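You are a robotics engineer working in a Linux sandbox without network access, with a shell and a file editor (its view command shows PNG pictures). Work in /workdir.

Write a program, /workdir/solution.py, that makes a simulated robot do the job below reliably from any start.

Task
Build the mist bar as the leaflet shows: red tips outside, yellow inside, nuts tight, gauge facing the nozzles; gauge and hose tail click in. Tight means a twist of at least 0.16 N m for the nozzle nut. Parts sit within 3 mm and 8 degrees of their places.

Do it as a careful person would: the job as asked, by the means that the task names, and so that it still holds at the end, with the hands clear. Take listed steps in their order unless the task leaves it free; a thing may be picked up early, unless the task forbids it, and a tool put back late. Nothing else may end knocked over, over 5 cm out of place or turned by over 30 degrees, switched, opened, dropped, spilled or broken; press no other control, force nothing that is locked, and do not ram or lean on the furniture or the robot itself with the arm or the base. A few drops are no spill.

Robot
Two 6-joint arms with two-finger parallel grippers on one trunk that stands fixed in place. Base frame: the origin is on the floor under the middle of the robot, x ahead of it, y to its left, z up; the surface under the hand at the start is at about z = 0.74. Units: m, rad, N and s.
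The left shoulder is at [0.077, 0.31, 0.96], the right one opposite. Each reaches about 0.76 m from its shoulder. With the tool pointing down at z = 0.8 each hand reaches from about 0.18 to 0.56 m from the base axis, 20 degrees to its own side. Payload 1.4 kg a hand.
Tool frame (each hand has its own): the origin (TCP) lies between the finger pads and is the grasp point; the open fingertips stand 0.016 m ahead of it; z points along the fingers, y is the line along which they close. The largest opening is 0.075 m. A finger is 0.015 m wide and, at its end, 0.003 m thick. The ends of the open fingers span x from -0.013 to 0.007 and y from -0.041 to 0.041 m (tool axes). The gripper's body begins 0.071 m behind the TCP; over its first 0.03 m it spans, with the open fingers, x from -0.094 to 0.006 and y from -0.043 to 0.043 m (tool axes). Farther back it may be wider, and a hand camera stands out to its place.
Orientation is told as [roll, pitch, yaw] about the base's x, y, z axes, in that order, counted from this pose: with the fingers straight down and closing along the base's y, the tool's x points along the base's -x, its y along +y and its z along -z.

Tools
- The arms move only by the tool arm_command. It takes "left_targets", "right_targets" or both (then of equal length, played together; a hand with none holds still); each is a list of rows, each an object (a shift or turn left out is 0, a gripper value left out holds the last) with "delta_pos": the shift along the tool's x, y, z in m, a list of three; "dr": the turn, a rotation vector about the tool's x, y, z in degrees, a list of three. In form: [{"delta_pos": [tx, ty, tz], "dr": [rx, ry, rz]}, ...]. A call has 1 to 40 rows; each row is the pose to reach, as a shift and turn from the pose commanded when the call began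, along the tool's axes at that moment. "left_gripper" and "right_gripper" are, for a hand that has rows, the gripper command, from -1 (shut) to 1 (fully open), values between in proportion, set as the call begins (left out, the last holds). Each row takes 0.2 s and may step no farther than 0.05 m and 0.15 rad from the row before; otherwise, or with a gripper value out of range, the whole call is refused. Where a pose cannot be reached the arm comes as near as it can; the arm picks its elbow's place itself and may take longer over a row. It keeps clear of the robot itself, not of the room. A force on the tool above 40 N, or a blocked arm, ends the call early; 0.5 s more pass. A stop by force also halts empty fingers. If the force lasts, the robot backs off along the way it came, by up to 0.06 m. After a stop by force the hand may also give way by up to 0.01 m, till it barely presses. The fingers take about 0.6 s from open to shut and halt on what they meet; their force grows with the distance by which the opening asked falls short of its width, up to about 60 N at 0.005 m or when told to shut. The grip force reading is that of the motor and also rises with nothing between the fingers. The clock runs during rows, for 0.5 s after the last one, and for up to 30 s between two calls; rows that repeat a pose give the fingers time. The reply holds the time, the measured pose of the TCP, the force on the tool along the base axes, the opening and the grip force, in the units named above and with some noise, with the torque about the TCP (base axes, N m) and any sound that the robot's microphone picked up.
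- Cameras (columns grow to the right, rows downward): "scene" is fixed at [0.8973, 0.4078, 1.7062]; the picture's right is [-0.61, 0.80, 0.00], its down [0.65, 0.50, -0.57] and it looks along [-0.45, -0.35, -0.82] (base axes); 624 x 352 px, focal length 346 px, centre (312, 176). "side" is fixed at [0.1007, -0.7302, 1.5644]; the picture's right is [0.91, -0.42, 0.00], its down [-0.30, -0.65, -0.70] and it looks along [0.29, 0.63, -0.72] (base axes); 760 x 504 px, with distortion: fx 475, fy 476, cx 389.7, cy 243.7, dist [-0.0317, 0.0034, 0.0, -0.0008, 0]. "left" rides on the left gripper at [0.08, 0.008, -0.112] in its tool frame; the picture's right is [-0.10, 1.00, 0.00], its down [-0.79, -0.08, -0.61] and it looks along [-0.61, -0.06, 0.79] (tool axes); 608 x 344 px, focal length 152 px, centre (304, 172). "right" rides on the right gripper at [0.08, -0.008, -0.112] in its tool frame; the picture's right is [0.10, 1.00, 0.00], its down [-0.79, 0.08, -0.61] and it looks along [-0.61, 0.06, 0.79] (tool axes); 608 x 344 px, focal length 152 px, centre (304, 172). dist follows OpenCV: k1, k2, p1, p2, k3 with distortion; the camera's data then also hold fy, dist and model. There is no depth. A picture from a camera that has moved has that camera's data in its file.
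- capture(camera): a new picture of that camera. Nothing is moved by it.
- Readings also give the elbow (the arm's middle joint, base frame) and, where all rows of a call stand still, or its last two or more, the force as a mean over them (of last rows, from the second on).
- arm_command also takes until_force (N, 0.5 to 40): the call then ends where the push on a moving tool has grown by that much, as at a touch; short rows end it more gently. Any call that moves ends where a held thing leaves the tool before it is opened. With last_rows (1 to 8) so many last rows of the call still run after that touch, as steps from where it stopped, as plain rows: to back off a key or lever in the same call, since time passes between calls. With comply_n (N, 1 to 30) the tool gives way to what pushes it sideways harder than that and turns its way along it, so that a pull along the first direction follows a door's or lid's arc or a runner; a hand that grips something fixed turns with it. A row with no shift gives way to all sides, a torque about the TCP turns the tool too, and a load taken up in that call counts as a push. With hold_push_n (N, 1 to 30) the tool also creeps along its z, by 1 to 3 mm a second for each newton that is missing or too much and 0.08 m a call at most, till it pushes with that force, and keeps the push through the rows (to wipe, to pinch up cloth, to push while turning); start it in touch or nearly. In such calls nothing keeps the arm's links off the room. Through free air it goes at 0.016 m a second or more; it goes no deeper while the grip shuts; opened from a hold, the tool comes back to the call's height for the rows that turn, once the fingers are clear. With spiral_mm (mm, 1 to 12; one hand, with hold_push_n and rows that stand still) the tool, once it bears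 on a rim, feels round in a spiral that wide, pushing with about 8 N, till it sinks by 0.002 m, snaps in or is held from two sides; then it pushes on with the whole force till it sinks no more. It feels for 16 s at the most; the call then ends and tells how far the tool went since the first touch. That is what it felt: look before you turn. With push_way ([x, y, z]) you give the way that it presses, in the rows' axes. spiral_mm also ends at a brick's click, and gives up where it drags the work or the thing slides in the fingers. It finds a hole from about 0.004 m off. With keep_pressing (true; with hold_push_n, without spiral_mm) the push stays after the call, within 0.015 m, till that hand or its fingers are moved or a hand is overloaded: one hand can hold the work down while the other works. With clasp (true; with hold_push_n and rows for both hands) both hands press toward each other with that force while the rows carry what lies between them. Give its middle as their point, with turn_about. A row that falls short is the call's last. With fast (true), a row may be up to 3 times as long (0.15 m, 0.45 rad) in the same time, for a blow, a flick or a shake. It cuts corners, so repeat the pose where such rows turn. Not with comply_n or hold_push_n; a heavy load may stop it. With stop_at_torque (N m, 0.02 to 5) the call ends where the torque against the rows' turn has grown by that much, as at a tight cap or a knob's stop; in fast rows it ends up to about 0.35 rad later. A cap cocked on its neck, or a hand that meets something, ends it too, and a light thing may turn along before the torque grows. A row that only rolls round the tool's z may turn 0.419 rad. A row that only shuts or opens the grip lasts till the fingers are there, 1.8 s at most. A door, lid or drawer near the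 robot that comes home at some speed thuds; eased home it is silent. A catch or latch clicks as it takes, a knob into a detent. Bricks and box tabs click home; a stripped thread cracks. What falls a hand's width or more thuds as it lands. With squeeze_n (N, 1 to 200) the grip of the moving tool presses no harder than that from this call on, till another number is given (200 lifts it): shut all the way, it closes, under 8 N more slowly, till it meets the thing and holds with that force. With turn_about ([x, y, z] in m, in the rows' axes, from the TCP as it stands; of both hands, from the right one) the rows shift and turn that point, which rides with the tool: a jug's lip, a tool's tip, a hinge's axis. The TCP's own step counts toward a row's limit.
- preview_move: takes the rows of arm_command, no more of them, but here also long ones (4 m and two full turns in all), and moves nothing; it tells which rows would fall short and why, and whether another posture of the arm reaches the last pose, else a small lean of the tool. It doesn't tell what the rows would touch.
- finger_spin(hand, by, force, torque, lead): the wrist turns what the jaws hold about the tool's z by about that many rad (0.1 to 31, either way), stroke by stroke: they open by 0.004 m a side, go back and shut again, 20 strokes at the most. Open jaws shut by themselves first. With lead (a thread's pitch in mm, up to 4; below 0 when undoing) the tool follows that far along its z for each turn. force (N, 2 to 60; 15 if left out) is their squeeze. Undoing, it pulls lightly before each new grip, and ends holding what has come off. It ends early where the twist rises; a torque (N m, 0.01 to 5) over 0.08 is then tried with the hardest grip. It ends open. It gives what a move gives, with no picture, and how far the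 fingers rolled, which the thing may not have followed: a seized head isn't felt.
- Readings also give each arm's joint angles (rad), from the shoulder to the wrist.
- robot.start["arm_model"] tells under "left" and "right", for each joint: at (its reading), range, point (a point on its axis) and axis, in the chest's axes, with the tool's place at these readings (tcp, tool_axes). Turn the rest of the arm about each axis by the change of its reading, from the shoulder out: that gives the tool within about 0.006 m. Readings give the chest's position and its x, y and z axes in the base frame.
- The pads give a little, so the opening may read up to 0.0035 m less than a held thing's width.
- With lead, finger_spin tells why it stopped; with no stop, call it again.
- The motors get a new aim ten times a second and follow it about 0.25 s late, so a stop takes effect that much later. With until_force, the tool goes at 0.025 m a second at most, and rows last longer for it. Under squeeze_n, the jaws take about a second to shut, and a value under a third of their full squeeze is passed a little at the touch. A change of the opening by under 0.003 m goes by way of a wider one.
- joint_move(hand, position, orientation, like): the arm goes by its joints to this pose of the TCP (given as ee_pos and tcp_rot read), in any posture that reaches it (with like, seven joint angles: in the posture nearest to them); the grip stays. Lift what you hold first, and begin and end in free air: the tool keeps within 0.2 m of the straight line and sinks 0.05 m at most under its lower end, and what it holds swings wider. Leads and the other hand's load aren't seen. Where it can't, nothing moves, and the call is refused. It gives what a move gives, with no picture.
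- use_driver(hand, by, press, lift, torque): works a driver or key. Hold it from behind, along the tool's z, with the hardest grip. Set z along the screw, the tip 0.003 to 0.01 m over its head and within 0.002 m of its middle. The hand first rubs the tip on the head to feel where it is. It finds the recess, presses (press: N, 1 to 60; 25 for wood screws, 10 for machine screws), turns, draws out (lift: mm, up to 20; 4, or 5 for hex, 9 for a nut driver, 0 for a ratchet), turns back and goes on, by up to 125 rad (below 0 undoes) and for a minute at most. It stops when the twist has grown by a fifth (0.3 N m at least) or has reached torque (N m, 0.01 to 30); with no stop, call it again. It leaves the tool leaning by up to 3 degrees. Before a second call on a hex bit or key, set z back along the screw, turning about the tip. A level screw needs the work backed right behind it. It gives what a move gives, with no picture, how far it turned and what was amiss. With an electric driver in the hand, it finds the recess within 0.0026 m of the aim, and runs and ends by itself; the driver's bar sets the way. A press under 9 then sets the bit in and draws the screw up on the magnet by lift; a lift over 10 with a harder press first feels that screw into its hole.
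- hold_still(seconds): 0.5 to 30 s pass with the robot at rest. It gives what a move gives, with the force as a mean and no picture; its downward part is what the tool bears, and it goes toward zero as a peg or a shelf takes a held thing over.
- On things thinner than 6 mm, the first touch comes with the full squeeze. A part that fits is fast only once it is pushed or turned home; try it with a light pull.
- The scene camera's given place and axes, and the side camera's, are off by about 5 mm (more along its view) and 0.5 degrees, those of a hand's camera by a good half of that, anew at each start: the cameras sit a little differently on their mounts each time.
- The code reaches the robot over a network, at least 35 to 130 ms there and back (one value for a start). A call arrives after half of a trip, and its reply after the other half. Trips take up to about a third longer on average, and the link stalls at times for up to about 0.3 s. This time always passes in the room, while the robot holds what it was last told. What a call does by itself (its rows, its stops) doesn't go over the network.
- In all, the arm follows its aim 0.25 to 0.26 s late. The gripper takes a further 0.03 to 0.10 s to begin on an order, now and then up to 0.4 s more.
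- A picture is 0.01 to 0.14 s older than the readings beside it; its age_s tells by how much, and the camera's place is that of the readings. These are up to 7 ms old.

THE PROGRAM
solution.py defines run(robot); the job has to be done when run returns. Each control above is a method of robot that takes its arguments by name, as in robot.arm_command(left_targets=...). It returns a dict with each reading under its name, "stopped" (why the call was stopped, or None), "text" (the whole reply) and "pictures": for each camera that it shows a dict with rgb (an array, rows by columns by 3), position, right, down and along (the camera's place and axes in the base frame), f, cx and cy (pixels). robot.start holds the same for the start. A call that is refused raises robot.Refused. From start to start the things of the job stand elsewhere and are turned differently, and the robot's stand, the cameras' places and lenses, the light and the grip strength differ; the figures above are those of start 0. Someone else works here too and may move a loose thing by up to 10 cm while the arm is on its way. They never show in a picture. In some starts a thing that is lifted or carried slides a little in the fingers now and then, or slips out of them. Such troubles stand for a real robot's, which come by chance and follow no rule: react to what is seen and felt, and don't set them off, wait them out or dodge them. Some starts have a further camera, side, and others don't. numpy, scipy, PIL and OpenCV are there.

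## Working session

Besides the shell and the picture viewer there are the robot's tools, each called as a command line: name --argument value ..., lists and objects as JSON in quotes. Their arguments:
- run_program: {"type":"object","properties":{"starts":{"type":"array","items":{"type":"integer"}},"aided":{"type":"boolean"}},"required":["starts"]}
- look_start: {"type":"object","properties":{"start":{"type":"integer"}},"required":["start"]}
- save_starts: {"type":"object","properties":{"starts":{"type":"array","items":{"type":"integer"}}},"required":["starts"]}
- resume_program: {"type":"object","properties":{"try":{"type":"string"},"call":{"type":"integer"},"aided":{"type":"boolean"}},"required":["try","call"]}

Start 0 reads:
clock: 0.0
left_ee_pos: [0.2734, 0.4552, 0.9757]
left_tcp_rot: [0.012, -0.002, 0.005]
left_ft_force: [-0.5, 0.8, -0.5]
left_torque: [-0.01, 0.04, 0.02]
left_finger_gap: 0.075
left_finger_force: 0.1
left_joint angles: [-0.538, 0.099, 0.0, 1.737, 1.297, 1.581, -0.532]
left_elbow: [0.1002, 0.324, 1.2229]
right_ee_pos: [0.2956, -0.1549, 0.9778]
right_tcp_rot: [0.011, -0.004, 0.0]
right_ft_force: [-0.6, -0.6, 0.2]
right_torque: [-0.04, 0.01, 0.02]
right_finger_gap: 0.075
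right_finger_force: 0.1
right_joint angles: [0.475, 0.155, 0.0, 1.665, 1.312, 1.562, 0.475]
right_elbow: [0.1142, -0.2719, 1.2209]
chest position: [0.0001, -0.0, 0.96]
chest axes: [[1.0, 0.0, 0.0], [0.0, 1.0, 0.0], [0.0, 0.0, 1.0]]
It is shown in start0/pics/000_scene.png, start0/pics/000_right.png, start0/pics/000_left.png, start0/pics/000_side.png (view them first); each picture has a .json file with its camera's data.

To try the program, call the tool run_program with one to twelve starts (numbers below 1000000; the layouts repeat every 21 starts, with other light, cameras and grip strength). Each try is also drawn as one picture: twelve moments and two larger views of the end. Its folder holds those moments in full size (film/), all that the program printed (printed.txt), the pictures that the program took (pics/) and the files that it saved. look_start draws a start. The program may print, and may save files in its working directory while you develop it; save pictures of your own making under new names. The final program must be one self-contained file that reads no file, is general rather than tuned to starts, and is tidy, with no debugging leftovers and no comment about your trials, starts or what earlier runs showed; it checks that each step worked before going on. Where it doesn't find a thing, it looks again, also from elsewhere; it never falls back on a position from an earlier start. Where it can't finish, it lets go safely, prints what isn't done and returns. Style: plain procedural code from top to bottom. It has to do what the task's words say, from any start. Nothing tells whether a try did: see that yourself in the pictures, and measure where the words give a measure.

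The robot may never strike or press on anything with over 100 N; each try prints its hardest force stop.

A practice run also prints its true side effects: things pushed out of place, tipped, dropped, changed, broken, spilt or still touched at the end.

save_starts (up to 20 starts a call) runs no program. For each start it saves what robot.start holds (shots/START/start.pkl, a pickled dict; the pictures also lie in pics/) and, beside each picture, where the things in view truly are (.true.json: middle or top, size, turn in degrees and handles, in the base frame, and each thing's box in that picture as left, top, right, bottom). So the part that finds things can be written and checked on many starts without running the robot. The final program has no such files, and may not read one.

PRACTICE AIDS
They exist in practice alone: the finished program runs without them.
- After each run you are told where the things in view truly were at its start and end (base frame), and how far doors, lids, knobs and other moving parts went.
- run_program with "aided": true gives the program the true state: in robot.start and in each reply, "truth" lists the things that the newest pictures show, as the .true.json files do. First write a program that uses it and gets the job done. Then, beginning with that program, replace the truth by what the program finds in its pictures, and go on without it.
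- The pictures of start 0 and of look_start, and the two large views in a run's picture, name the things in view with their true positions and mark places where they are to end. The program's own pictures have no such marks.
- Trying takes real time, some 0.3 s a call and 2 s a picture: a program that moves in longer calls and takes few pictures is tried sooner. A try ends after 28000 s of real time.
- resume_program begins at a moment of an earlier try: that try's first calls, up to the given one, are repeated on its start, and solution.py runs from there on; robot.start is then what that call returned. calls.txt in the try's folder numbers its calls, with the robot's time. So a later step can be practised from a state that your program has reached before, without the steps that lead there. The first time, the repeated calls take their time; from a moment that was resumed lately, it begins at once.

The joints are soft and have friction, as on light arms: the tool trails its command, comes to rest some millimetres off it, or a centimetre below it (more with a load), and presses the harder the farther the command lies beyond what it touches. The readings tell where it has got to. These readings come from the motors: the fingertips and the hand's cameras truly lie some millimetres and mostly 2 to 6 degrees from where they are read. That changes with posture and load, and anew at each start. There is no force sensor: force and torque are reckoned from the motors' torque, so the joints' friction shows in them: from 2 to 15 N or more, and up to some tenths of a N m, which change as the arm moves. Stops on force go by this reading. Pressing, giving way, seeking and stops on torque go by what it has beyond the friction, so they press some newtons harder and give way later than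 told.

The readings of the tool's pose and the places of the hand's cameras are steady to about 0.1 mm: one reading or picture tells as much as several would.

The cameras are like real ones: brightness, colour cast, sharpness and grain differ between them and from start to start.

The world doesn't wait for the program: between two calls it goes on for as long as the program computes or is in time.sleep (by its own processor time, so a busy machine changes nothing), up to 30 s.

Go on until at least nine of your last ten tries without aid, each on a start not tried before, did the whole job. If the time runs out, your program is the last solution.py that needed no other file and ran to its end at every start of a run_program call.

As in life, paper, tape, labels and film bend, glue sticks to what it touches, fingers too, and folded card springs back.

```bash
cd /workdir; ls -laR . | head -50; cat start0/pics/*.json; nproc; free -g; python3 -c "import cv2, numpy, scipy; print(cv2.__version__, numpy.__version__, scipy.__version__)"
```

```text
.:
total 16
drwxr-xr-x  4 agent agent 4096 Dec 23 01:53 .
drwxr-xr-x 22 root  root  4096 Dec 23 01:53 ..
drwxr-xr-x  2 agent agent 4096 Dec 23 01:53 pics
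drwxr-xr-x  3 agent agent 4096 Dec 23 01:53 start0

./pics:
total 8
drwxr-xr-x 2 agent agent 4096 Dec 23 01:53 .
drwxr-xr-x 4 agent agent 4096 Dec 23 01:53 ..

./start0:
total 12
drwxr-xr-x 3 agent agent 4096 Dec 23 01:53 .
drwxr-xr-x 4 agent agent 4096 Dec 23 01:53 ..
drwxr-xr-x 2 agent agent 4096 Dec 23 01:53 pics

./start0/pics:
total 1416
drwxr-xr-x 2 agent agent   4096 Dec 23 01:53 .
drwxr-xr-x 3 agent agent   4096 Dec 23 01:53 ..
-rw-r--r-- 1 agent agent    198 Jan  1  1970 000_left.json
-rw-r--r-- 1 agent agent 273947 Jan  1  1970 000_left.png
-rw-r--r-- 1 agent agent    199 Jan  1  1970 000_right.json
-rw-r--r-- 1 agent agent 286791 Jan  1  1970 000_right.png
-rw-r--r-- 1 agent agent    197 Jan  1  1970 000_scene.json
-rw-r--r-- 1 agent agent 368452 Jan  1  1970 000_scene.png
-rw-r--r-- 1 agent agent    274 Jan  1  1970 000_side.json
-rw-r--r-- 1 agent agent 490036 Jan  1  1970 000_side.png
{"position": [0.1935, 0.461, 1.0861], "right": [0.0936, 0.9955, 0.0139], "down": [0.7869, -0.0826, 0.6114], "along": [0.6098, -0.0463, -0.7911], "f": 152.1, "cx": 304.0, "cy": 172.0, "age_s": 0.028}{"position": [0.2167, -0.1654, 1.0885], "right": [-0.0977, 0.9951, 0.0118], "down": [0.7858, 0.0699, 0.6146], "along": [0.6108, 0.0693, -0.7888], "f": 152.1, "cx": 304.0, "cy": 172.0, "age_s": 0.042}{"position": [0.8973, 0.4078, 1.7062], "right": [-0.606, 0.7954, 0.0], "down": [0.6533, 0.4977, -0.5706], "along": [-0.4538, -0.3458, -0.8213], "f": 346.3, "cx": 312.0, "cy": 176.0, "age_s": 0.024}{"position": [0.1007, -0.7302, 1.5644], "right": [0.9065, -0.4223, 0.0], "down": [-0.3022, -0.6486, -0.6986], "along": [0.295, 0.6332, -0.7155], "f": 475.0, "cx": 389.7, "cy": 243.7, "fy": 476.0, "dist": [-0.0317, 0.0034, 0.0, -0.0008, 0], "model": "radial", "age_s": 0.034}2
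               total        used        free      shared  buff/cache   available
Mem:               3           0           3           0           0           3
Swap:              0           0           0
4.12.0 2.3.5 1.16.1
```

View /workdir/start0/pics/000_scene.png

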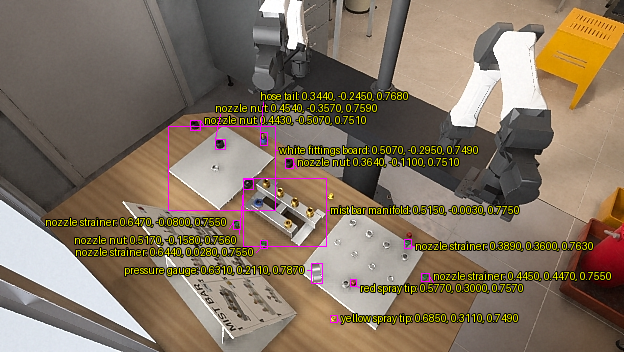

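View /workdir/start0/pics/000_right.png

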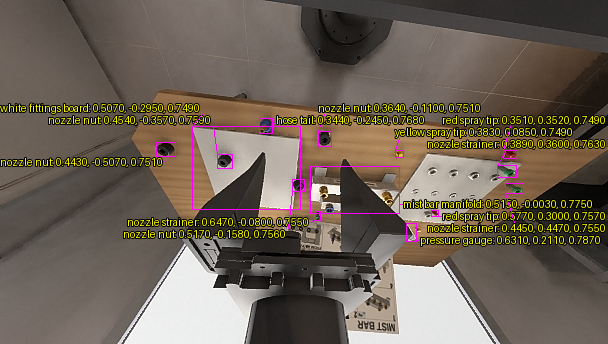

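View /workdir/start0/pics/000_left.png

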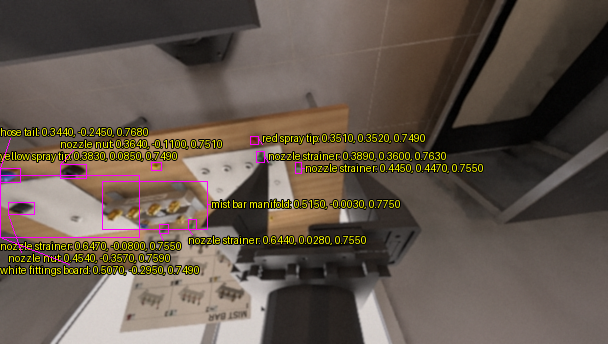

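View /workdir/start0/pics/000_side.png

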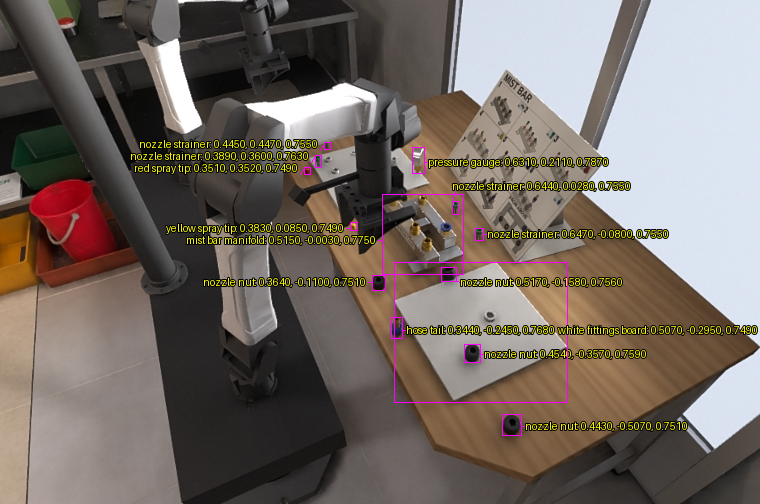

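save_starts --starts '[0,1,2,3,4,5,6,7,8,9,10,11]'

```text
shots/0: start.pkl, pics/000_scene.true.json, pics/000_right.true.json, pics/000_left.true.json, pics/000_side.true.json
shots/1: start.pkl, pics/000_scene.true.json, pics/000_right.true.json, pics/000_left.true.json, pics/000_side.true.json
shots/2: start.pkl, pics/000_scene.true.json, pics/000_right.true.json, pics/000_left.true.json, pics/000_side.true.json
shots/3: start.pkl, pics/000_scene.true.json, pics/000_right.true.json, pics/000_left.true.json, pics/000_side.true.json
shots/4: start.pkl, pics/000_scene.true.json, pics/000_right.true.json, pics/000_left.true.json, pics/000_side.true.json
shots/5: start.pkl, pics/000_scene.true.json, pics/000_right.true.json, pics/000_left.true.json, pics/000_side.true.json
shots/6: start.pkl, pics/000_scene.true.json, pics/000_right.true.json, pics/000_left.true.json, pics/000_side.true.json
shots/7: start.pkl, pics/000_scene.true.json, pics/000_right.true.json, pics/000_left.true.json, pics/000_side.true.json
shots/8: start.pkl, pics/000_scene.true.json, pics/000_right.true.json, pics/000_left.true.json, pics/000_side.true.json
shots/9: start.pkl, pics/000_scene.true.json, pics/000_right.true.json, pics/000_left.true.json, pics/000_side.true.json
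shots/10: start.pkl, pics/000_scene.true.json, pics/000_right.true.json, pics/000_left.true.json, pics/000_side.true.json
shots/11: start.pkl, pics/000_scene.true.json, pics/000_right.true.json, pics/000_left.true.json, pics/000_side.true.json
```

```bash
cd /workdir; ls shots/0 shots/0/pics; cat shots/0/pics/000_scene.true.json; echo; python3 -c "
import pickle
d=pickle.load(open('shots/0/start.pkl','rb'))
for k,v in d.items():
    if k=='pictures':
        for c,p in v.items(): print(c,{a:(b if a!='rgb' else b.shape) for a,b in p.items()})
    else: print(k,repr(v))
"
```

```text
shots/0:
pics
start.pkl

shots/0/pics:
000_left.json
000_left.png
000_left.true.json
000_right.json
000_right.png
000_right.true.json
000_scene.json
000_scene.png
000_scene.true.json
000_side.json
000_side.png
000_side.true.json
{"time_s": 0.0, "things": [{"name": "mist bar manifold", "centre": [0.515, -0.003, 0.775], "size": [0.24, 0.134, 0.07], "yaw": -89.0, "tilt": 0, "foot_top_z": [0.74, 0.81], "box": [243, 178, 326, 246]}, {"name": "nozzle strainer", "centre": [0.389, 0.36, 0.763], "size": [0.017, 0.017, 0.031], "yaw": 25.0, "tilt": 0, "foot_top_z": [0.748, 0.779], "box": [404, 239, 411, 248]}, {"name": "red spray tip", "centre": [0.577, 0.3, 0.757], "size": [0.017, 0.017, 0.018], "yaw": 30.0, "tilt": 0, "foot_top_z": [0.748, 0.766], "box": [350, 279, 356, 286]}, {"name": "nozzle strainer", "centre": [0.445, 0.447, 0.755], "size": [0.017, 0.017, 0.031], "yaw": -31.0, "tilt": 0, "foot_top_z": [0.74, 0.771], "box": [421, 273, 429, 281]}, {"name": "yellow spray tip", "centre": [0.685, 0.311, 0.749], "size": [0.017, 0.017, 0.018], "yaw": 150.0, "tilt": 0, "foot_top_z": [0.74, 0.758], "box": [330, 315, 337, 322]}, {"name": "nozzle strainer", "centre": [0.644, 0.028, 0.755], "size": [0.017, 0.017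, 0.031], "yaw": 170.0, "tilt": 0, "foot_top_z": [0.74, 0.771], "box": [260, 240, 267, 248]}, {"name": "yellow spray tip", "centre": [0.383, 0.085, 0.749], "size": [0.017, 0.017, 0.018], "yaw": -127.0, "tilt": 0, "foot_top_z": [0.74, 0.758]}, {"name": "nozzle strainer", "centre": [0.647, -0.08, 0.755], "size": [0.017, 0.017, 0.031], "yaw": 105.0, "tilt": 0, "foot_top_z": [0.74, 0.771], "box": [233, 220, 240, 229]}, {"name": "red spray tip", "centre": [0.351, 0.352, 0.749], "size": [0.017, 0.017, 0.018], "yaw": -7.0, "tilt": 0, "foot_top_z": [0.74, 0.758]}, {"name": "nozzle nut", "centre": [0.443, -0.507, 0.751], "size": [0.029, 0.028, 0.022], "yaw": -22.0, "tilt": 0, "foot_top_z": [0.74, 0.762], "box": [190, 120, 200, 130]}, {"name": "nozzle nut", "centre": [0.364, -0.11, 0.751], "size": [0.029, 0.028, 0.022], "yaw": -134.0, "tilt": 0, "foot_top_z": [0.74, 0.762], "box": [285, 158, 293, 168]}, {"name": "nozzle nut", "centre": [0.454, -0.357, 0.759], "size": [0.029, 0.028, 0.022], "yaw": -179.0, "tilt": 0, "foot_top_z": [0.748, 0.77], "box": [215, 139, 225, 149]}, {"name": "nozzle nut", "centre": [0.517, -0.158, 0.756], "size": [0.029, 0.028, 0.022], "yaw": -148.0, "tilt": 27, "foot_top_z": [0.737, 0.775], "box": [243, 179, 253, 189]}, {"name": "pressure gauge", "centre": [0.631, 0.211, 0.787], "size": [0.05, 0.022, 0.079], "yaw": -133.0, "tilt": 0, "foot_top_z": [0.748, 0.827], "box": [311, 263, 322, 283]}, {"name": "hose tail", "centre": [0.344, -0.245, 0.768], "size": [0.024, 0.024, 0.056], "yaw": 63.0, "tilt": 0, "foot_top_z": [0.74, 0.796], "box": [260, 132, 267, 145]}, {"name": "white fittings board", "centre": [0.507, -0.295, 0.749], "size": [0.256, 0.266, 0.018], "yaw": -90.0, "tilt": 0, "foot_top_z": [0.74, 0.758], "box": [168, 126, 275, 210]}]}
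stopped None
text 'clock: 0.0\nleft_ee_pos: [0.2734, 0.4552, 0.9757]\nleft_tcp_rot: [0.012, -0.002, 0.005]\nleft_ft_force: [-0.5, 0.8, -0.5]\nleft_torque: [-0.01, 0.04, 0.02]\nleft_finger_gap: 0.075\nleft_finger_force: 0.1\nleft_joint angles: [-0.538, 0.099, 0.0, 1.737, 1.297, 1.581, -0.532]\nleft_elbow: [0.1002, 0.324, 1.2229]\nright_ee_pos: [0.2956, -0.1549, 0.9778]\nright_tcp_rot: [0.011, -0.004, 0.0]\nright_ft_force: [-0.6, -0.6, 0.2]\nright_torque: [-0.04, 0.01, 0.02]\nright_finger_gap: 0.075\nright_finger_force: 0.1\nright_joint angles: [0.475, 0.155, 0.0, 1.665, 1.312, 1.562, 0.475]\nright_elbow: [0.1142, -0.2719, 1.2209]\nchest position: [0.0001, -0.0, 0.96]\nchest axes: [[1.0, 0.0, 0.0], [0.0, 1.0, 0.0], [0.0, 0.0, 1.0]]'
clock 0.0
left_ee_pos [0.2734, 0.4552, 0.9757]
left_tcp_rot [0.012, -0.002, 0.005]
left_ft_force [-0.5, 0.8, -0.5]
left_torque [-0.01, 0.04, 0.02]
left_finger_gap 0.075
left_finger_force 0.1
left_joint angles [-0.538, 0.099, 0.0, 1.737, 1.297, 1.581, -0.532]
left_elbow [0.1002, 0.324, 1.2229]
right_ee_pos [0.2956, -0.1549, 0.9778]
right_tcp_rot [0.011, -0.004, 0.0]
right_ft_force [-0.6, -0.6, 0.2]
right_torque [-0.04, 0.01, 0.02]
right_finger_gap 0.075
right_finger_force 0.1
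right_joint angles [0.475, 0.155, 0.0, 1.665, 1.312, 1.562, 0.475]
right_elbow [0.1142, -0.2719, 1.2209]
chest position [0.0001, -0.0, 0.96]
chest axes [[1.0, 0.0, 0.0], [0.0, 1.0, 0.0], [0.0, 0.0, 1.0]]
scene {'position': array([0.8973, 0.4078, 1.7062]), 'right': array([-0.606 ,  0.7954,  0.    ]), 'down': array([ 0.6533,  0.4977, -0.5706]), 'along': array([-0.4538, -0.3458, -0.8213]), 'f': 346.3, 'cx': 312.0, 'cy': 176.0, 'age_s': 0.024, 'rgb': (352, 624, 3)}
right {'position': array([ 0.2167, -0.1654,  1.0885]), 'right': array([-0.0977,  0.9951,  0.0118]), 'down': array([0.7858, 0.0699, 0.6146]), 'along': array([ 0.6108,  0.0693, -0.7888]), 'f': 152.1, 'cx': 304.0, 'cy': 172.0, 'age_s': 0.042, 'rgb': (344, 608, 3)}
left {'position': array([0.1935, 0.461 , 1.0861]), 'right': array([0.0936, 0.9955, 0.0139]), 'down': array([ 0.7869, -0.0826,  0.6114]), 'along': array([ 0.6098, -0.0463, -0.7911]), 'f': 152.1, 'cx': 304.0, 'cy': 172.0, 'age_s': 0.028, 'rgb': (344, 608, 3)}
side {'position': array([ 0.1007, -0.7302,  1.5644]), 'right': array([ 0.9065, -0.4223,  0.    ]), 'down': array([-0.3022, -0.6486, -0.6986]), 'along': array([ 0.295 ,  0.6332, -0.7155]), 'f': 475.0, 'cx': 389.7, 'cy': 243.7, 'fy': 476.0, 'dist': array([-0.0317,  0.0034,  0.    , -0.0008,  0.    ]), 'model': 'radial', 'age_s': 0.034, 'rgb': (504, 760, 3)}
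arm_model {'left': {'at': [-0.53739, 0.09983, 0.0, 1.73713, 1.29643, 1.58109, -0.53285], 'range': [[-2.58309, 3.01942], [-1.53589, 2.05949], [0.0, 0.0], [0.03491, 3.05433], [-1.53589, 1.53589], [0.03491, 3.10669], [-2.05949, 2.05949]], 'point': [[0.06, 0.3, -0.0409], [0.0772, 0.3102, 0.0], [0.0772, 0.3102, 0.0], [0.0998, 0.3237, 0.2627], [0.3164, 0.4528, 0.2561], [0.3509, 0.4733, 0.1824], [0.317, 0.4536, 0.1468]], 'axis': [[0.0, 0.0, -1.0], [-0.5119, 0.859, 0.0], [0.0, 0.0, 0.0], [-0.5119, 0.859, 0.0], [-0.5119, 0.859, 0.0], [0.859, 0.5119, 0.0081], [-0.0017, -0.013, 0.9999]], 'slides': [False, False, False, False, False, False, False], 'tcp': [0.2732, 0.4551, 0.0157], 'tool_axes': [[-1.0, -0.0047, -0.0017], [-0.0047, 0.9999, 0.013], [0.0017, 0.013, -0.9999]]}, 'right': {'at': [0.47456, 0.15568, 0.0, 1.66487, 1.31319, 1.56224, 0.47403], 'range': [[-2.58309, 3.01942], [-1.53589, 2.05949], [0.0, 0.0], [0.03491, 3.05433], [-1.53589, 1.53589], [0.03491, 3.10669], [-2.05949, 2.05949]], 'point': [[0.06, -0.3, -0.0409], [0.0778, -0.2908, 0.0], [0.0778, -0.2908, 0.0], [0.1142, -0.2721, 0.2608], [0.3386, -0.1569, 0.2584], [0.3742, -0.1386, 0.1847], [0.3392, -0.1562, 0.1491]], 'axis': [[0.0, 0.0, 1.0], [-0.4569, 0.8895, 0.0], [0.0, 0.0, 0.0], [-0.4569, 0.8895, 0.0], [-0.4569, 0.8895, 0.0], [-0.8895, -0.4569, -0.008], [0.0032, 0.0112, -0.9999]], 'slides': [False, False, False, False, False, False, False], 'tcp': [0.2956, -0.1548, 0.018], 'tool_axes': [[-1.0, -0.0005, -0.0032], [-0.0006, 0.9999, 0.0112], [0.0032, 0.0112, -0.9999]]}}
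```

save_starts --starts '[12,13,14,15,16,17,18,19,20,21,22,23]'

```text
shots/12: start.pkl, pics/000_scene.true.json, pics/000_right.true.json, pics/000_left.true.json, pics/000_side.true.json
shots/13: start.pkl, pics/000_scene.true.json, pics/000_right.true.json, pics/000_left.true.json, pics/000_side.true.json
shots/14: start.pkl, pics/000_scene.true.json, pics/000_right.true.json, pics/000_left.true.json, pics/000_side.true.json
shots/15: start.pkl, pics/000_scene.true.json, pics/000_right.true.json, pics/000_left.true.json, pics/000_side.true.json
shots/16: start.pkl, pics/000_scene.true.json, pics/000_right.true.json, pics/000_left.true.json, pics/000_side.true.json
shots/17: start.pkl, pics/000_scene.true.json, pics/000_right.true.json, pics/000_left.true.json, pics/000_side.true.json
shots/18: start.pkl, pics/000_scene.true.json, pics/000_right.true.json, pics/000_left.true.json, pics/000_side.true.json
shots/19: start.pkl, pics/000_scene.true.json, pics/000_right.true.json, pics/000_left.true.json, pics/000_side.true.json
shots/20: start.pkl, pics/000_scene.true.json, pics/000_right.true.json, pics/000_left.true.json, pics/000_side.true.json
shots/21: start.pkl, pics/000_scene.true.json, pics/000_right.true.json, pics/000_left.true.json, pics/000_side.true.json
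shots/22: start.pkl, pics/000_scene.true.json, pics/000_right.true.json, pics/000_left.true.json, pics/000_side.true.json
shots/23: start.pkl, pics/000_scene.true.json, pics/000_right.true.json, pics/000_left.true.json, pics/000_side.true.json
```

```bash
cd /workdir; mkdir -p tools v; cat > tools/crop.py <<'E'
import sys,cv2
def crop(p,x0,y0,x1,y1,s,out):
    im=cv2.imread(p)[y0:y1,x0:x1]
    cv2.imwrite(out,cv2.resize(im,None,fx=s,fy=s,interpolation=cv2.INTER_CUBIC))
if __name__=='__main__':
    a=sys.argv
    crop(a[1],*map(int,a[2:6]),float(a[6]),a[7] if len(a)>7 else '/workdir/v/c.png')
E
python3 tools/crop.py shots/0/pics/000_side.png 280 60 620 440 3.2 v/a.png
python3 - <<'E'
import json,glob,pickle
for s in range(23):
    T={}
    for f in glob.glob(f'shots/{s}/pics/*.true.json'):
        for t in json.load(open(f))['things']:
            T[(t['name'],tuple(t['centre']))]=t
    d=pickle.load(open(f'shots/{s}/start.pkl','rb'))
    print(s,list(d['pictures']),d['left_ee_pos'],d['right_ee_pos'],d['chest position'])
    ab={'mist bar manifold':'MAN','nozzle strainer':'S','red spray tip':'R','yellow spray tip':'Y','nozzle nut':'N','pressure gauge':'G','hose tail':'H','white fittings board':'B'}
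    print('   ',' '.join(f"{ab.get(k[0],k[0])}({k[1][0]:.2f},{k[1][1]:.2f},{t['foot_top_z'][0]:.3f}{',y%d'%t['yaw'] if k[0][0] in 'mpw' else ''}{',T%d'%t['tilt'] if t['tilt'] else ''})" for k,t in sorted(T.items())))
E
```

```text
0 ['scene', 'right', 'left', 'side'] [0.2734, 0.4552, 0.9757] [0.2956, -0.1549, 0.9778] [0.0001, -0.0, 0.96]
    H(0.34,-0.24,0.740) MAN(0.52,-0.00,0.740,y-89) N(0.36,-0.11,0.740) N(0.44,-0.51,0.740) N(0.45,-0.36,0.748) N(0.52,-0.16,0.737,T27) S(0.39,0.36,0.748) S(0.45,0.45,0.740) S(0.64,0.03,0.740) S(0.65,-0.08,0.740) G(0.63,0.21,0.748,y-133) R(0.35,0.35,0.740) R(0.58,0.30,0.748) B(0.51,-0.29,0.740,y-90) Y(0.38,0.09,0.740) Y(0.69,0.31,0.740)
1 ['scene', 'right', 'left', 'side'] [0.2588, 0.465, 0.9755] [0.265, -0.4578, 1.011] [-0.0, 0.0, 0.96]
    H(0.40,-0.11,0.740) MAN(0.53,0.05,0.740,y-93) N(0.38,-0.21,0.740) N(0.44,-0.43,0.740) N(0.45,-0.23,0.748) N(0.70,-0.25,0.748) S(0.40,0.54,0.740) S(0.49,0.43,0.748) S(0.52,0.24,0.748) S(0.58,0.26,0.748) G(0.65,0.42,0.748,y-16) R(0.45,0.42,0.748) R(0.73,0.13,0.740) white parts board(0.52,0.36,0.740,y-93) Y(0.39,0.34,0.748) Y(0.40,0.45,0.748)
2 ['scene', 'right', 'left', 'side'] [0.2732, 0.4512, 0.9756] [0.2944, -0.1525, 0.9779] [-0.0001, 0.0001, 0.96]
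    H(0.63,-0.25,0.748) MAN(0.52,-0.00,0.740,y-87) N(0.35,-0.08,0.740) N(0.50,-0.37,0.748) N(0.55,-0.17,0.748) N(0.64,-0.19,0.748) S(0.34,0.23,0.734,T83) S(0.44,0.37,0.748) S(0.49,0.50,0.740) S(0.54,0.18,0.748) G(0.56,0.40,0.748,y103) R(0.36,0.08,0.740) R(0.39,0.16,0.748) white parts board(0.49,0.28,0.740,y-84) Y(0.35,0.00,0.740) Y(0.49,0.27,0.748)
3 ['scene', 'right', 'left', 'side'] [0.2413, 0.4863, 0.975] [0.3171, -0.1027, 0.9785] [-0.0001, -0.0, 0.96]
    H(0.48,-0.41,0.740) MAN(0.52,0.09,0.740,y-90) N(0.36,-0.26,0.740) N(0.40,-0.34,0.740) N(0.51,-0.14,0.748) N(0.56,-0.28,0.748) S(0.34,0.27,0.740) S(0.44,0.27,0.748) S(0.62,0.11,0.740) S(0.62,0.05,0.740) G(0.63,0.29,0.748,y-38) R(0.38,0.05,0.740) R(0.60,0.40,0.748) B(0.53,-0.19,0.740,y-92) Y(0.36,0.29,0.734,T103) Y(0.50,0.31,0.748)
4 ['scene', 'right', 'left', 'side'] [0.3078, 0.1296, 0.9782] [0.2674, -0.4566, 0.9767] [0.0001, 0.0, 0.9601]
    H(0.67,-0.27,0.748) MAN(0.59,-0.02,0.740,y-95) N(0.44,-0.49,0.740) N(0.46,-0.10,0.740) N(0.49,-0.39,0.748) N(0.57,-0.35,0.748) S(0.39,-0.12,0.740) S(0.40,0.37,0.740) S(0.59,0.17,0.748) S(0.68,0.26,0.748) G(0.47,-0.05,0.740,y7) R(0.40,0.27,0.740) R(0.65,0.35,0.748) white parts board(0.57,0.28,0.740,y-93) Y(0.37,0.21,0.740) Y(0.41,0.03,0.740)
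5 ['scene', 'right', 'left', 'side'] [0.2444, 0.4835, 0.9769] [0.3174, -0.1043, 0.9797] [-0.0001, 0.0001, 0.9601]
    H(0.32,-0.13,0.738,T90) MAN(0.58,0.08,0.740,y-94) N(0.42,0.13,0.740) N(0.48,-0.30,0.748) N(0.54,-0.33,0.748) N(0.58,-0.11,0.748) S(0.44,0.22,0.740) S(0.45,0.18,0.740) S(0.49,0.46,0.748) S(0.62,0.28,0.748) G(0.38,0.20,0.740,y-144) R(0.38,0.43,0.748) R(0.41,0.57,0.740) B(0.51,-0.22,0.740,y-85) Y(0.51,0.36,0.748) Y(0.54,0.45,0.748)
6 ['scene', 'right', 'left', 'side'] [0.2769, 0.4398, 0.9752] [0.3086, -0.1353, 0.9798] [-0.0001, 0.0001, 0.9601]
    H(0.40,-0.18,0.748) MAN(0.52,-0.01,0.740,y-88) N(0.41,-0.04,0.740) N(0.49,-0.26,0.748) N(0.55,-0.22,0.748) N(0.58,-0.30,0.748) S(0.34,-0.09,0.740) S(0.50,0.28,0.748) S(0.53,0.14,0.740) S(0.55,0.32,0.748) G(0.63,0.34,0.748,y-67) R(0.38,0.09,0.740) R(0.60,0.25,0.748) B(0.52,-0.28,0.740,y-91) Y(0.50,0.50,0.740) Y(0.69,-0.04,0.740)
7 ['scene', 'right', 'left', 'side'] [0.2911, 0.421, 0.9763] [0.3067, -0.248, 0.9784] [-0.0001, -0.0001, 0.96]
    H(0.35,-0.50,0.740) MAN(0.51,-0.07,0.740,y-128) N(0.33,-0.11,0.740) N(0.45,-0.42,0.748) N(0.52,-0.47,0.748) N(0.59,-0.43,0.748) S(0.34,0.29,0.740) S(0.36,0.21,0.740) S(0.41,0.31,0.748) S(0.46,0.24,0.748) G(0.70,0.22,0.740,y-155) R(0.35,0.26,0.740) R(0.55,0.20,0.748) B(0.51,-0.34,0.740,y-90) Y(0.35,0.16,0.740) Y(0.59,0.29,0.748)
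8 ['scene', 'right', 'left', 'side'] [0.2474, 0.4857, 0.9776] [0.2632, -0.0766, 0.979] [0.0, -0.0001, 0.96]
    H(0.45,0.17,0.740) MAN(0.49,0.05,0.740,y-138) N(0.23,-0.16,0.748) N(0.35,0.14,0.740) N(0.36,-0.09,0.748) N(0.50,-0.11,0.740) S(0.51,0.23,0.740) S(0.55,-0.07,0.740) S(0.76,0.40,0.748) S(0.79,0.47,0.740) G(0.80,0.18,0.748,y120) R(0.72,0.37,0.748) R(0.77,0.24,0.748) B(0.29,-0.17,0.740,y-133) Y(0.58,0.18,0.740) Y(0.75,0.13,0.748)
9 ['scene', 'right', 'left', 'side'] [0.3157, 0.3557, 0.9777] [0.3298, -0.3634, 0.9787] [-0.0, 0.0, 0.9599]
    H(0.41,-0.59,0.748) MAN(0.40,-0.21,0.740,y87) N(0.27,-0.24,0.740) N(0.30,-0.63,0.748) N(0.39,-0.39,0.748) N(0.50,-0.27,0.740) S(0.28,-0.15,0.740) S(0.29,0.26,0.740) S(0.46,0.22,0.734,T83) S(0.50,0.03,0.748) G(0.39,0.28,0.740,y-76) R(0.44,0.16,0.748) R(0.55,0.06,0.740) B(0.40,-0.52,0.740,y-72) Y(0.54,-0.18,0.740) Y(0.57,-0.09,0.740)
10 ['scene', 'right', 'left', 'side'] [0.2435, 0.4865, 1.0043] [0.3117, -0.1097, 0.9785] [-0.0, -0.0001, 0.9601]
    H(0.55,-0.33,0.748) MAN(0.58,0.04,0.740,y-89) N(0.38,-0.32,0.740) N(0.40,-0.06,0.740) N(0.51,-0.42,0.740) N(0.70,0.16,0.740) S(0.44,0.15,0.740) S(0.44,0.08,0.740) S(0.48,0.09,0.740) S(0.67,0.28,0.748) G(0.41,0.46,0.740,y49) R(0.39,0.29,0.740) R(0.52,0.19,0.735,T42) B(0.56,-0.25,0.740,y-90) Y(0.51,0.53,0.740) Y(0.64,0.41,0.748)
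11 ['scene', 'right', 'left', 'side'] [0.2319, 0.5013, 0.9767] [0.2652, -0.0674, 0.9779] [0.0001, 0.0001, 0.9601]
    H(0.60,-0.10,0.748) MAN(0.52,0.20,0.740,y-90) N(0.39,0.20,0.740) N(0.44,-0.21,0.748) N(0.65,-0.12,0.748) N(0.65,0.24,0.740) S(0.33,0.21,0.740) S(0.37,0.34,0.734,T83) S(0.44,0.66,0.740) S(0.65,0.47,0.748) G(0.40,0.57,0.748,y-95) R(0.40,0.15,0.740) R(0.56,0.50,0.748) B(0.53,-0.12,0.740,y-86) Y(0.42,0.25,0.740) Y(0.51,0.40,0.748)
12 ['scene', 'right', 'left', 'side'] [0.2652, 0.4574, 1.0127] [0.2961, -0.1541, 0.9787] [0.0001, -0.0, 0.96]
    H(0.42,-0.14,0.740) MAN(0.59,-0.01,0.740,y6) N(0.40,-0.32,0.740) N(0.43,-0.03,0.740) N(0.52,-0.55,0.740) N(0.56,-0.30,0.748) S(0.49,0.36,0.748) S(0.59,0.29,0.748) S(0.60,0.11,0.748) S(0.70,0.18,0.740) G(0.79,0.25,0.740,y-25) R(0.48,0.43,0.740) R(0.49,-0.14,0.740) B(0.58,-0.32,0.740,y-90) Y(0.39,0.11,0.740) Y(0.54,0.34,0.748)
13 ['scene', 'right', 'left', 'side'] [0.2243, 0.4995, 1.0212] [0.2699, -0.0451, 0.9791] [0.0, 0.0, 0.96]
    H(0.50,-0.16,0.748) MAN(0.54,0.20,0.740,y81) N(0.36,0.13,0.740) N(0.41,-0.26,0.740) N(0.42,0.11,0.740) N(0.49,-0.29,0.740) S(0.52,0.38,0.748) S(0.54,0.46,0.748) S(0.63,0.45,0.748) S(0.66,0.30,0.740) G(0.45,0.68,0.740,y-164) R(0.36,0.45,0.740) R(0.62,0.57,0.748) B(0.52,-0.09,0.740,y-91) Y(0.41,0.27,0.740) Y(0.67,0.15,0.740)
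14 ['scene', 'right', 'left', 'side'] [0.2733, 0.4537, 0.9986] [0.2968, -0.1523, 0.9789] [0.0002, -0.0, 0.96]
    H(0.69,-0.25,0.748) MAN(0.62,-0.00,0.740,y101) N(0.40,-0.40,0.740) N(0.40,-0.35,0.740) N(0.49,-0.09,0.740) N(0.56,-0.35,0.748) S(0.40,0.27,0.740) S(0.49,-0.00,0.740) S(0.62,0.45,0.740) S(0.63,0.38,0.748) G(0.42,0.45,0.740,y-44) R(0.55,0.23,0.748) R(0.70,0.16,0.748) B(0.58,-0.31,0.740,y-92) Y(0.42,-0.07,0.740) Y(0.48,0.33,0.748)
15 ['scene', 'right', 'left', 'side'] [0.2322, 0.5005, 1.0142] [0.2877, -0.4233, 0.9763] [-0.0, 0.0001, 0.9597]
    H(0.60,-0.19,0.748) MAN(0.58,0.02,0.740,y-88) N(0.39,-0.39,0.740) N(0.44,-0.17,0.748) N(0.47,-0.07,0.740) N(0.50,-0.46,0.740) S(0.42,0.45,0.740) S(0.42,0.40,0.748) S(0.59,0.37,0.748) S(0.70,0.01,0.740) G(0.64,0.35,0.748,y-121) R(0.41,0.32,0.748) R(0.44,-0.01,0.740) B(0.56,-0.29,0.740,y-90) Y(0.55,0.32,0.748) Y(0.59,0.29,0.748)
16 ['scene', 'right', 'left', 'side'] [0.2847, 0.4369, 0.9778] [0.3316, -0.2144, 0.9787] [0.0001, 0.0001, 0.96]
    H(0.34,-0.32,0.740) MAN(0.52,-0.11,0.740,y89) N(0.41,-0.55,0.740) N(0.42,-0.24,0.739,T20) N(0.49,-0.30,0.748) N(0.54,-0.31,0.748) S(0.35,-0.12,0.740) S(0.61,0.24,0.748) S(0.69,0.22,0.740) S(0.74,0.18,0.740) G(0.60,0.07,0.748,y128) R(0.40,0.17,0.748) R(0.53,0.11,0.748) B(0.52,-0.39,0.740,y-91) Y(0.34,0.20,0.740) Y(0.76,0.13,0.740)
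17 ['scene', 'right', 'left', 'side'] [0.3079, 0.3795, 0.9759] [0.1909, -0.526, 0.9784] [0.0001, -0.0001, 0.96]
    H(0.33,-0.42,0.740) MAN(0.46,-0.22,0.740,y161) N(0.36,-0.57,0.740) N(0.43,-0.38,0.748) N(0.56,-0.38,0.748) N(0.60,-0.56,0.748) S(0.34,-0.09,0.740) S(0.51,0.09,0.748) S(0.53,-0.04,0.748) S(0.69,0.03,0.740) G(0.58,0.01,0.748,y-92) R(0.35,0.18,0.740) R(0.62,0.18,0.748) B(0.54,-0.49,0.740,y-89) Y(0.37,0.27,0.740) Y(0.42,-0.06,0.740)
18 ['scene', 'right', 'left', 'side'] [0.2206, 0.5077, 0.9784] [0.2711, -0.0213, 0.9793] [-0.0001, 0.0001, 0.96]
    H(0.33,0.19,0.740) MAN(0.53,0.12,0.740,y89) N(0.29,-0.16,0.740) N(0.33,0.07,0.740) N(0.47,-0.29,0.748) N(0.57,-0.09,0.748) S(0.40,0.25,0.740) S(0.41,0.20,0.740) S(0.49,0.40,0.748) S(0.63,0.54,0.740) G(0.34,0.31,0.748,y-77) R(0.50,0.64,0.740) R(0.62,0.35,0.734,T103) white parts board(0.46,0.43,0.740,y-90) Y(0.29,0.53,0.740) Y(0.64,0.40,0.740)
19 ['scene', 'right', 'left', 'side'] [0.2469, 0.4814, 1.0235] [0.2544, -0.1022, 1.0189] [-0.0, -0.0001, 0.9602]
    H(0.42,0.21,0.740) MAN(0.52,0.10,0.740,y-91) N(0.47,-0.20,0.748) N(0.56,-0.36,0.740) N(0.61,-0.23,0.748) N(0.64,0.03,0.740) S(0.34,0.25,0.740) S(0.45,0.56,0.740) S(0.54,0.61,0.740) S(0.68,0.37,0.740) G(0.40,0.30,0.748,y-74) R(0.37,0.11,0.740) R(0.58,0.48,0.748) B(0.51,-0.20,0.740,y-90) Y(0.46,0.46,0.748) Y(0.46,0.34,0.748)
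20 ['scene', 'right', 'left', 'side'] [0.24, 0.4885, 0.9774] [0.3167, -0.1077, 0.9788] [0.0002, -0.0, 0.9602]
    H(0.61,-0.22,0.748) MAN(0.52,0.14,0.740,y87) N(0.39,0.12,0.740) N(0.43,-0.12,0.748) N(0.52,-0.15,0.748) N(0.54,-0.25,0.748) S(0.40,0.18,0.740) S(0.41,0.27,0.740) S(0.41,0.23,0.740) S(0.50,0.30,0.740) G(0.47,0.62,0.740,y-170) R(0.39,0.41,0.740) R(0.55,0.62,0.740) B(0.55,-0.17,0.740,y-96) Y(0.64,0.32,0.748) Y(0.80,0.43,0.740)
21 ['scene', 'right', 'left', 'side'] [0.2706, 0.4511, 0.9769] [0.3039, -0.1467, 0.9798] [-0.0, -0.0001, 0.96]
    H(0.34,-0.24,0.740) MAN(0.52,-0.00,0.740,y-89) N(0.36,-0.11,0.740) N(0.44,-0.51,0.740) N(0.45,-0.36,0.748) N(0.52,-0.16,0.737,T27) S(0.39,0.36,0.748) S(0.45,0.45,0.740) S(0.64,0.03,0.740) S(0.65,-0.08,0.740) G(0.63,0.21,0.748,y-133) R(0.35,0.35,0.740) R(0.58,0.30,0.748) B(0.51,-0.29,0.740,y-90) Y(0.38,0.09,0.740) Y(0.69,0.31,0.740)
22 ['scene', 'right', 'left', 'side'] [0.2611, 0.4666, 0.9998] [0.2643, -0.4582, 0.9758] [0.0, -0.0, 0.9599]
    H(0.40,-0.11,0.740) MAN(0.53,0.05,0.740,y-93) N(0.38,-0.21,0.740) N(0.44,-0.43,0.740) N(0.45,-0.23,0.748) N(0.70,-0.25,0.748) S(0.40,0.54,0.740) S(0.49,0.43,0.748) S(0.52,0.24,0.748) S(0.58,0.26,0.748) G(0.65,0.42,0.748,y-16) R(0.45,0.42,0.748) R(0.73,0.13,0.740) white parts board(0.52,0.36,0.740,y-93) Y(0.39,0.34,0.748) Y(0.40,0.45,0.748)
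```

View /workdir/v/a.png

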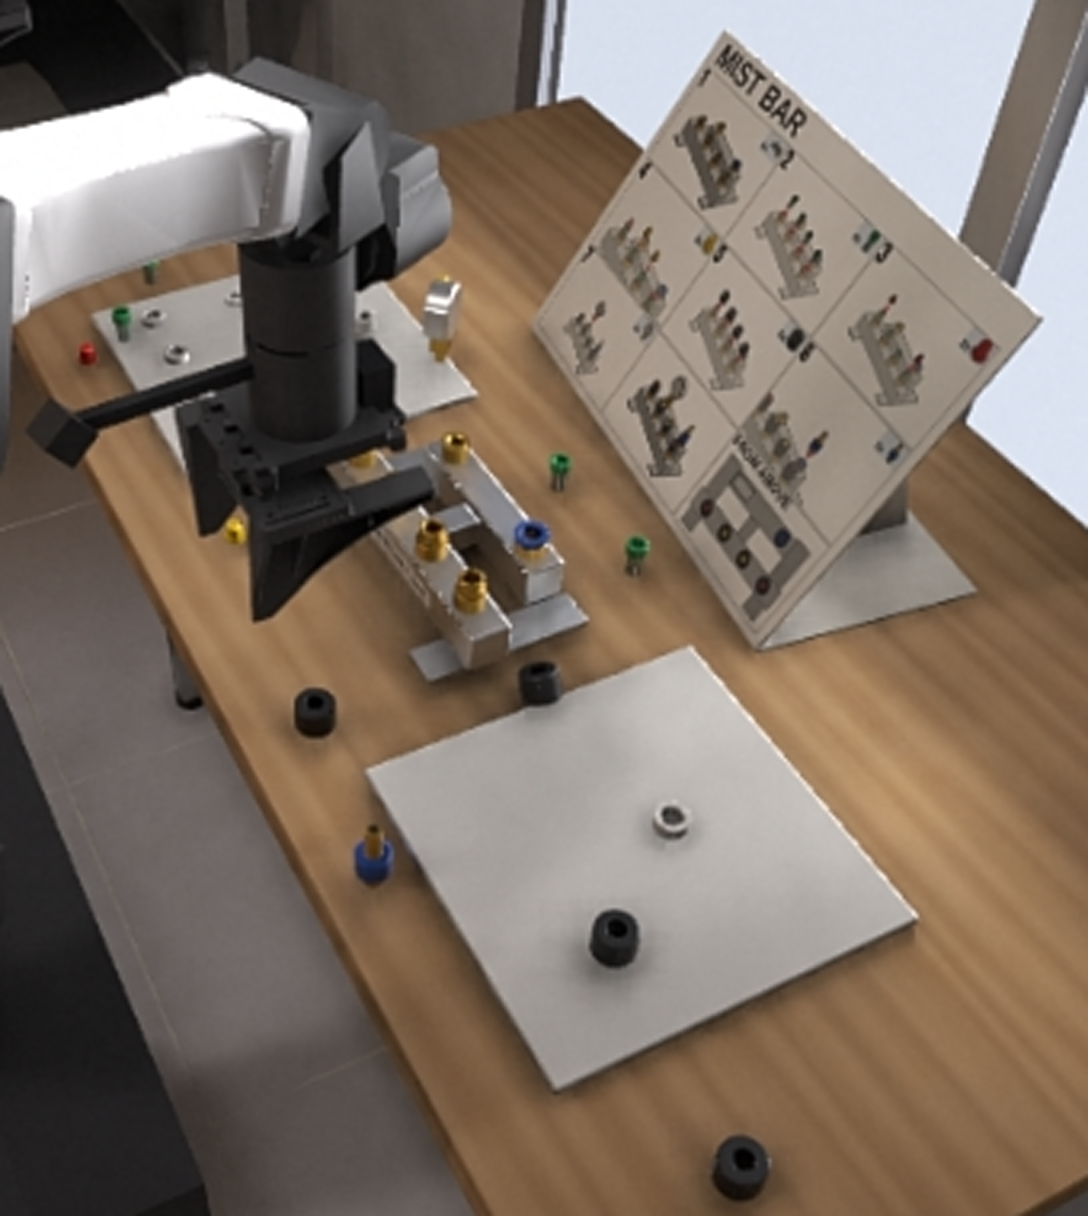

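```bash
cd /workdir; python3 - <<'E'
import cv2,numpy as np,pickle
for nm,L in (('a',[5,7,8,9,12,17]),('b',[10,11,13,16,18,20])):
    ims=[cv2.imread(f'shots/{s}/pics/000_scene.png') for s in L]
    ims=[cv2.resize(i,None,fx=1.5,fy=1.5,interpolation=cv2.INTER_CUBIC) for i in ims]
    cv2.imwrite(f'v/{nm}.png',np.vstack([np.hstack(ims[i:i+2]) for i in range(0,6,2)]))
for s in range(0,23,2):
    d=pickle.load(open(f'shots/{s}/start.pkl','rb'))
    print(s,[(c,np.round(p['position'],2).tolist(),p['f'],p['rgb'].shape[:2]) for c,p in d['pictures'].items() if c in('scene','side')], d['pictures']['left']['f'],d['pictures']['right']['f'],d['arm_model']['left']['point'][0])
E
```

```text
0 [('scene', [0.9, 0.41, 1.71], 346.3, (352, 624)), ('side', [0.1, -0.73, 1.56], 475.0, (504, 760))] 152.1 152.1 [0.06, 0.3, -0.0409]
2 [('scene', [0.82, -0.64, 1.4], 401.5, (352, 624)), ('side', [0.2, -0.72, 1.4], 573.6, (504, 760))] 152.1 152.1 [0.06, 0.3, -0.0409]
4 [('scene', [0.34, -0.71, 1.64], 350.5, (352, 624)), ('side', [0.55, 0.53, 1.68], 528.6, (504, 760))] 152.1 152.1 [0.06, 0.3, -0.0409]
6 [('scene', [0.17, 0.88, 1.86], 478.0, (352, 624)), ('side', [0.76, 0.74, 1.5], 507.5, (504, 760))] 152.1 152.1 [0.06, 0.3, -0.0409]
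8 [('scene', [0.46, 0.76, 1.66], 436.1, (352, 624)), ('side', [0.88, 1.23, 1.54], 669.3, (504, 760))] 152.1 152.1 [0.06, 0.3, -0.0409]
10 [('scene', [0.23, 0.56, 1.71], 381.4, (352, 624)), ('side', [0.27, -0.7, 1.99], 596.2, (504, 760))] 152.1 152.1 [0.06, 0.3, -0.0409]
12 [('scene', [0.11, -0.16, 1.86], 483.6, (352, 624)), ('side', [0.05, -0.77, 2.0], 641.1, (504, 760))] 152.1 152.1 [0.06, 0.3, -0.0409]
14 [('scene', [0.2, 0.01, 1.92], 483.6, (352, 624)), ('side', [0.39, -0.84, 1.51], 558.3, (504, 760))] 152.1 152.1 [0.06, 0.3, -0.0409]
16 [('scene', [0.32, 0.61, 1.64], 483.6, (352, 624)), ('side', [0.92, -0.85, 1.89], 669.3, (504, 760))] 152.1 152.1 [0.06, 0.3, -0.0409]
18 [('scene', [0.57, 0.98, 1.44], 350.5, (352, 624)), ('side', [0.08, -0.93, 1.62], 669.3, (504, 760))] 152.1 152.1 [0.06, 0.3, -0.0409]
20 [('scene', [0.35, 1.12, 1.8], 446.4, (352, 624)), ('side', [0.58, -0.5, 1.56], 532.1, (504, 760))] 152.1 152.1 [0.06, 0.3, -0.0409]
22 [('scene', [0.83, 0.75, 1.51], 394.9, (352, 624)), ('side', [0.15, -0.5, 1.69], 650.7, (504, 760))] 152.1 152.1 [0.06, 0.3, -0.0409]
```

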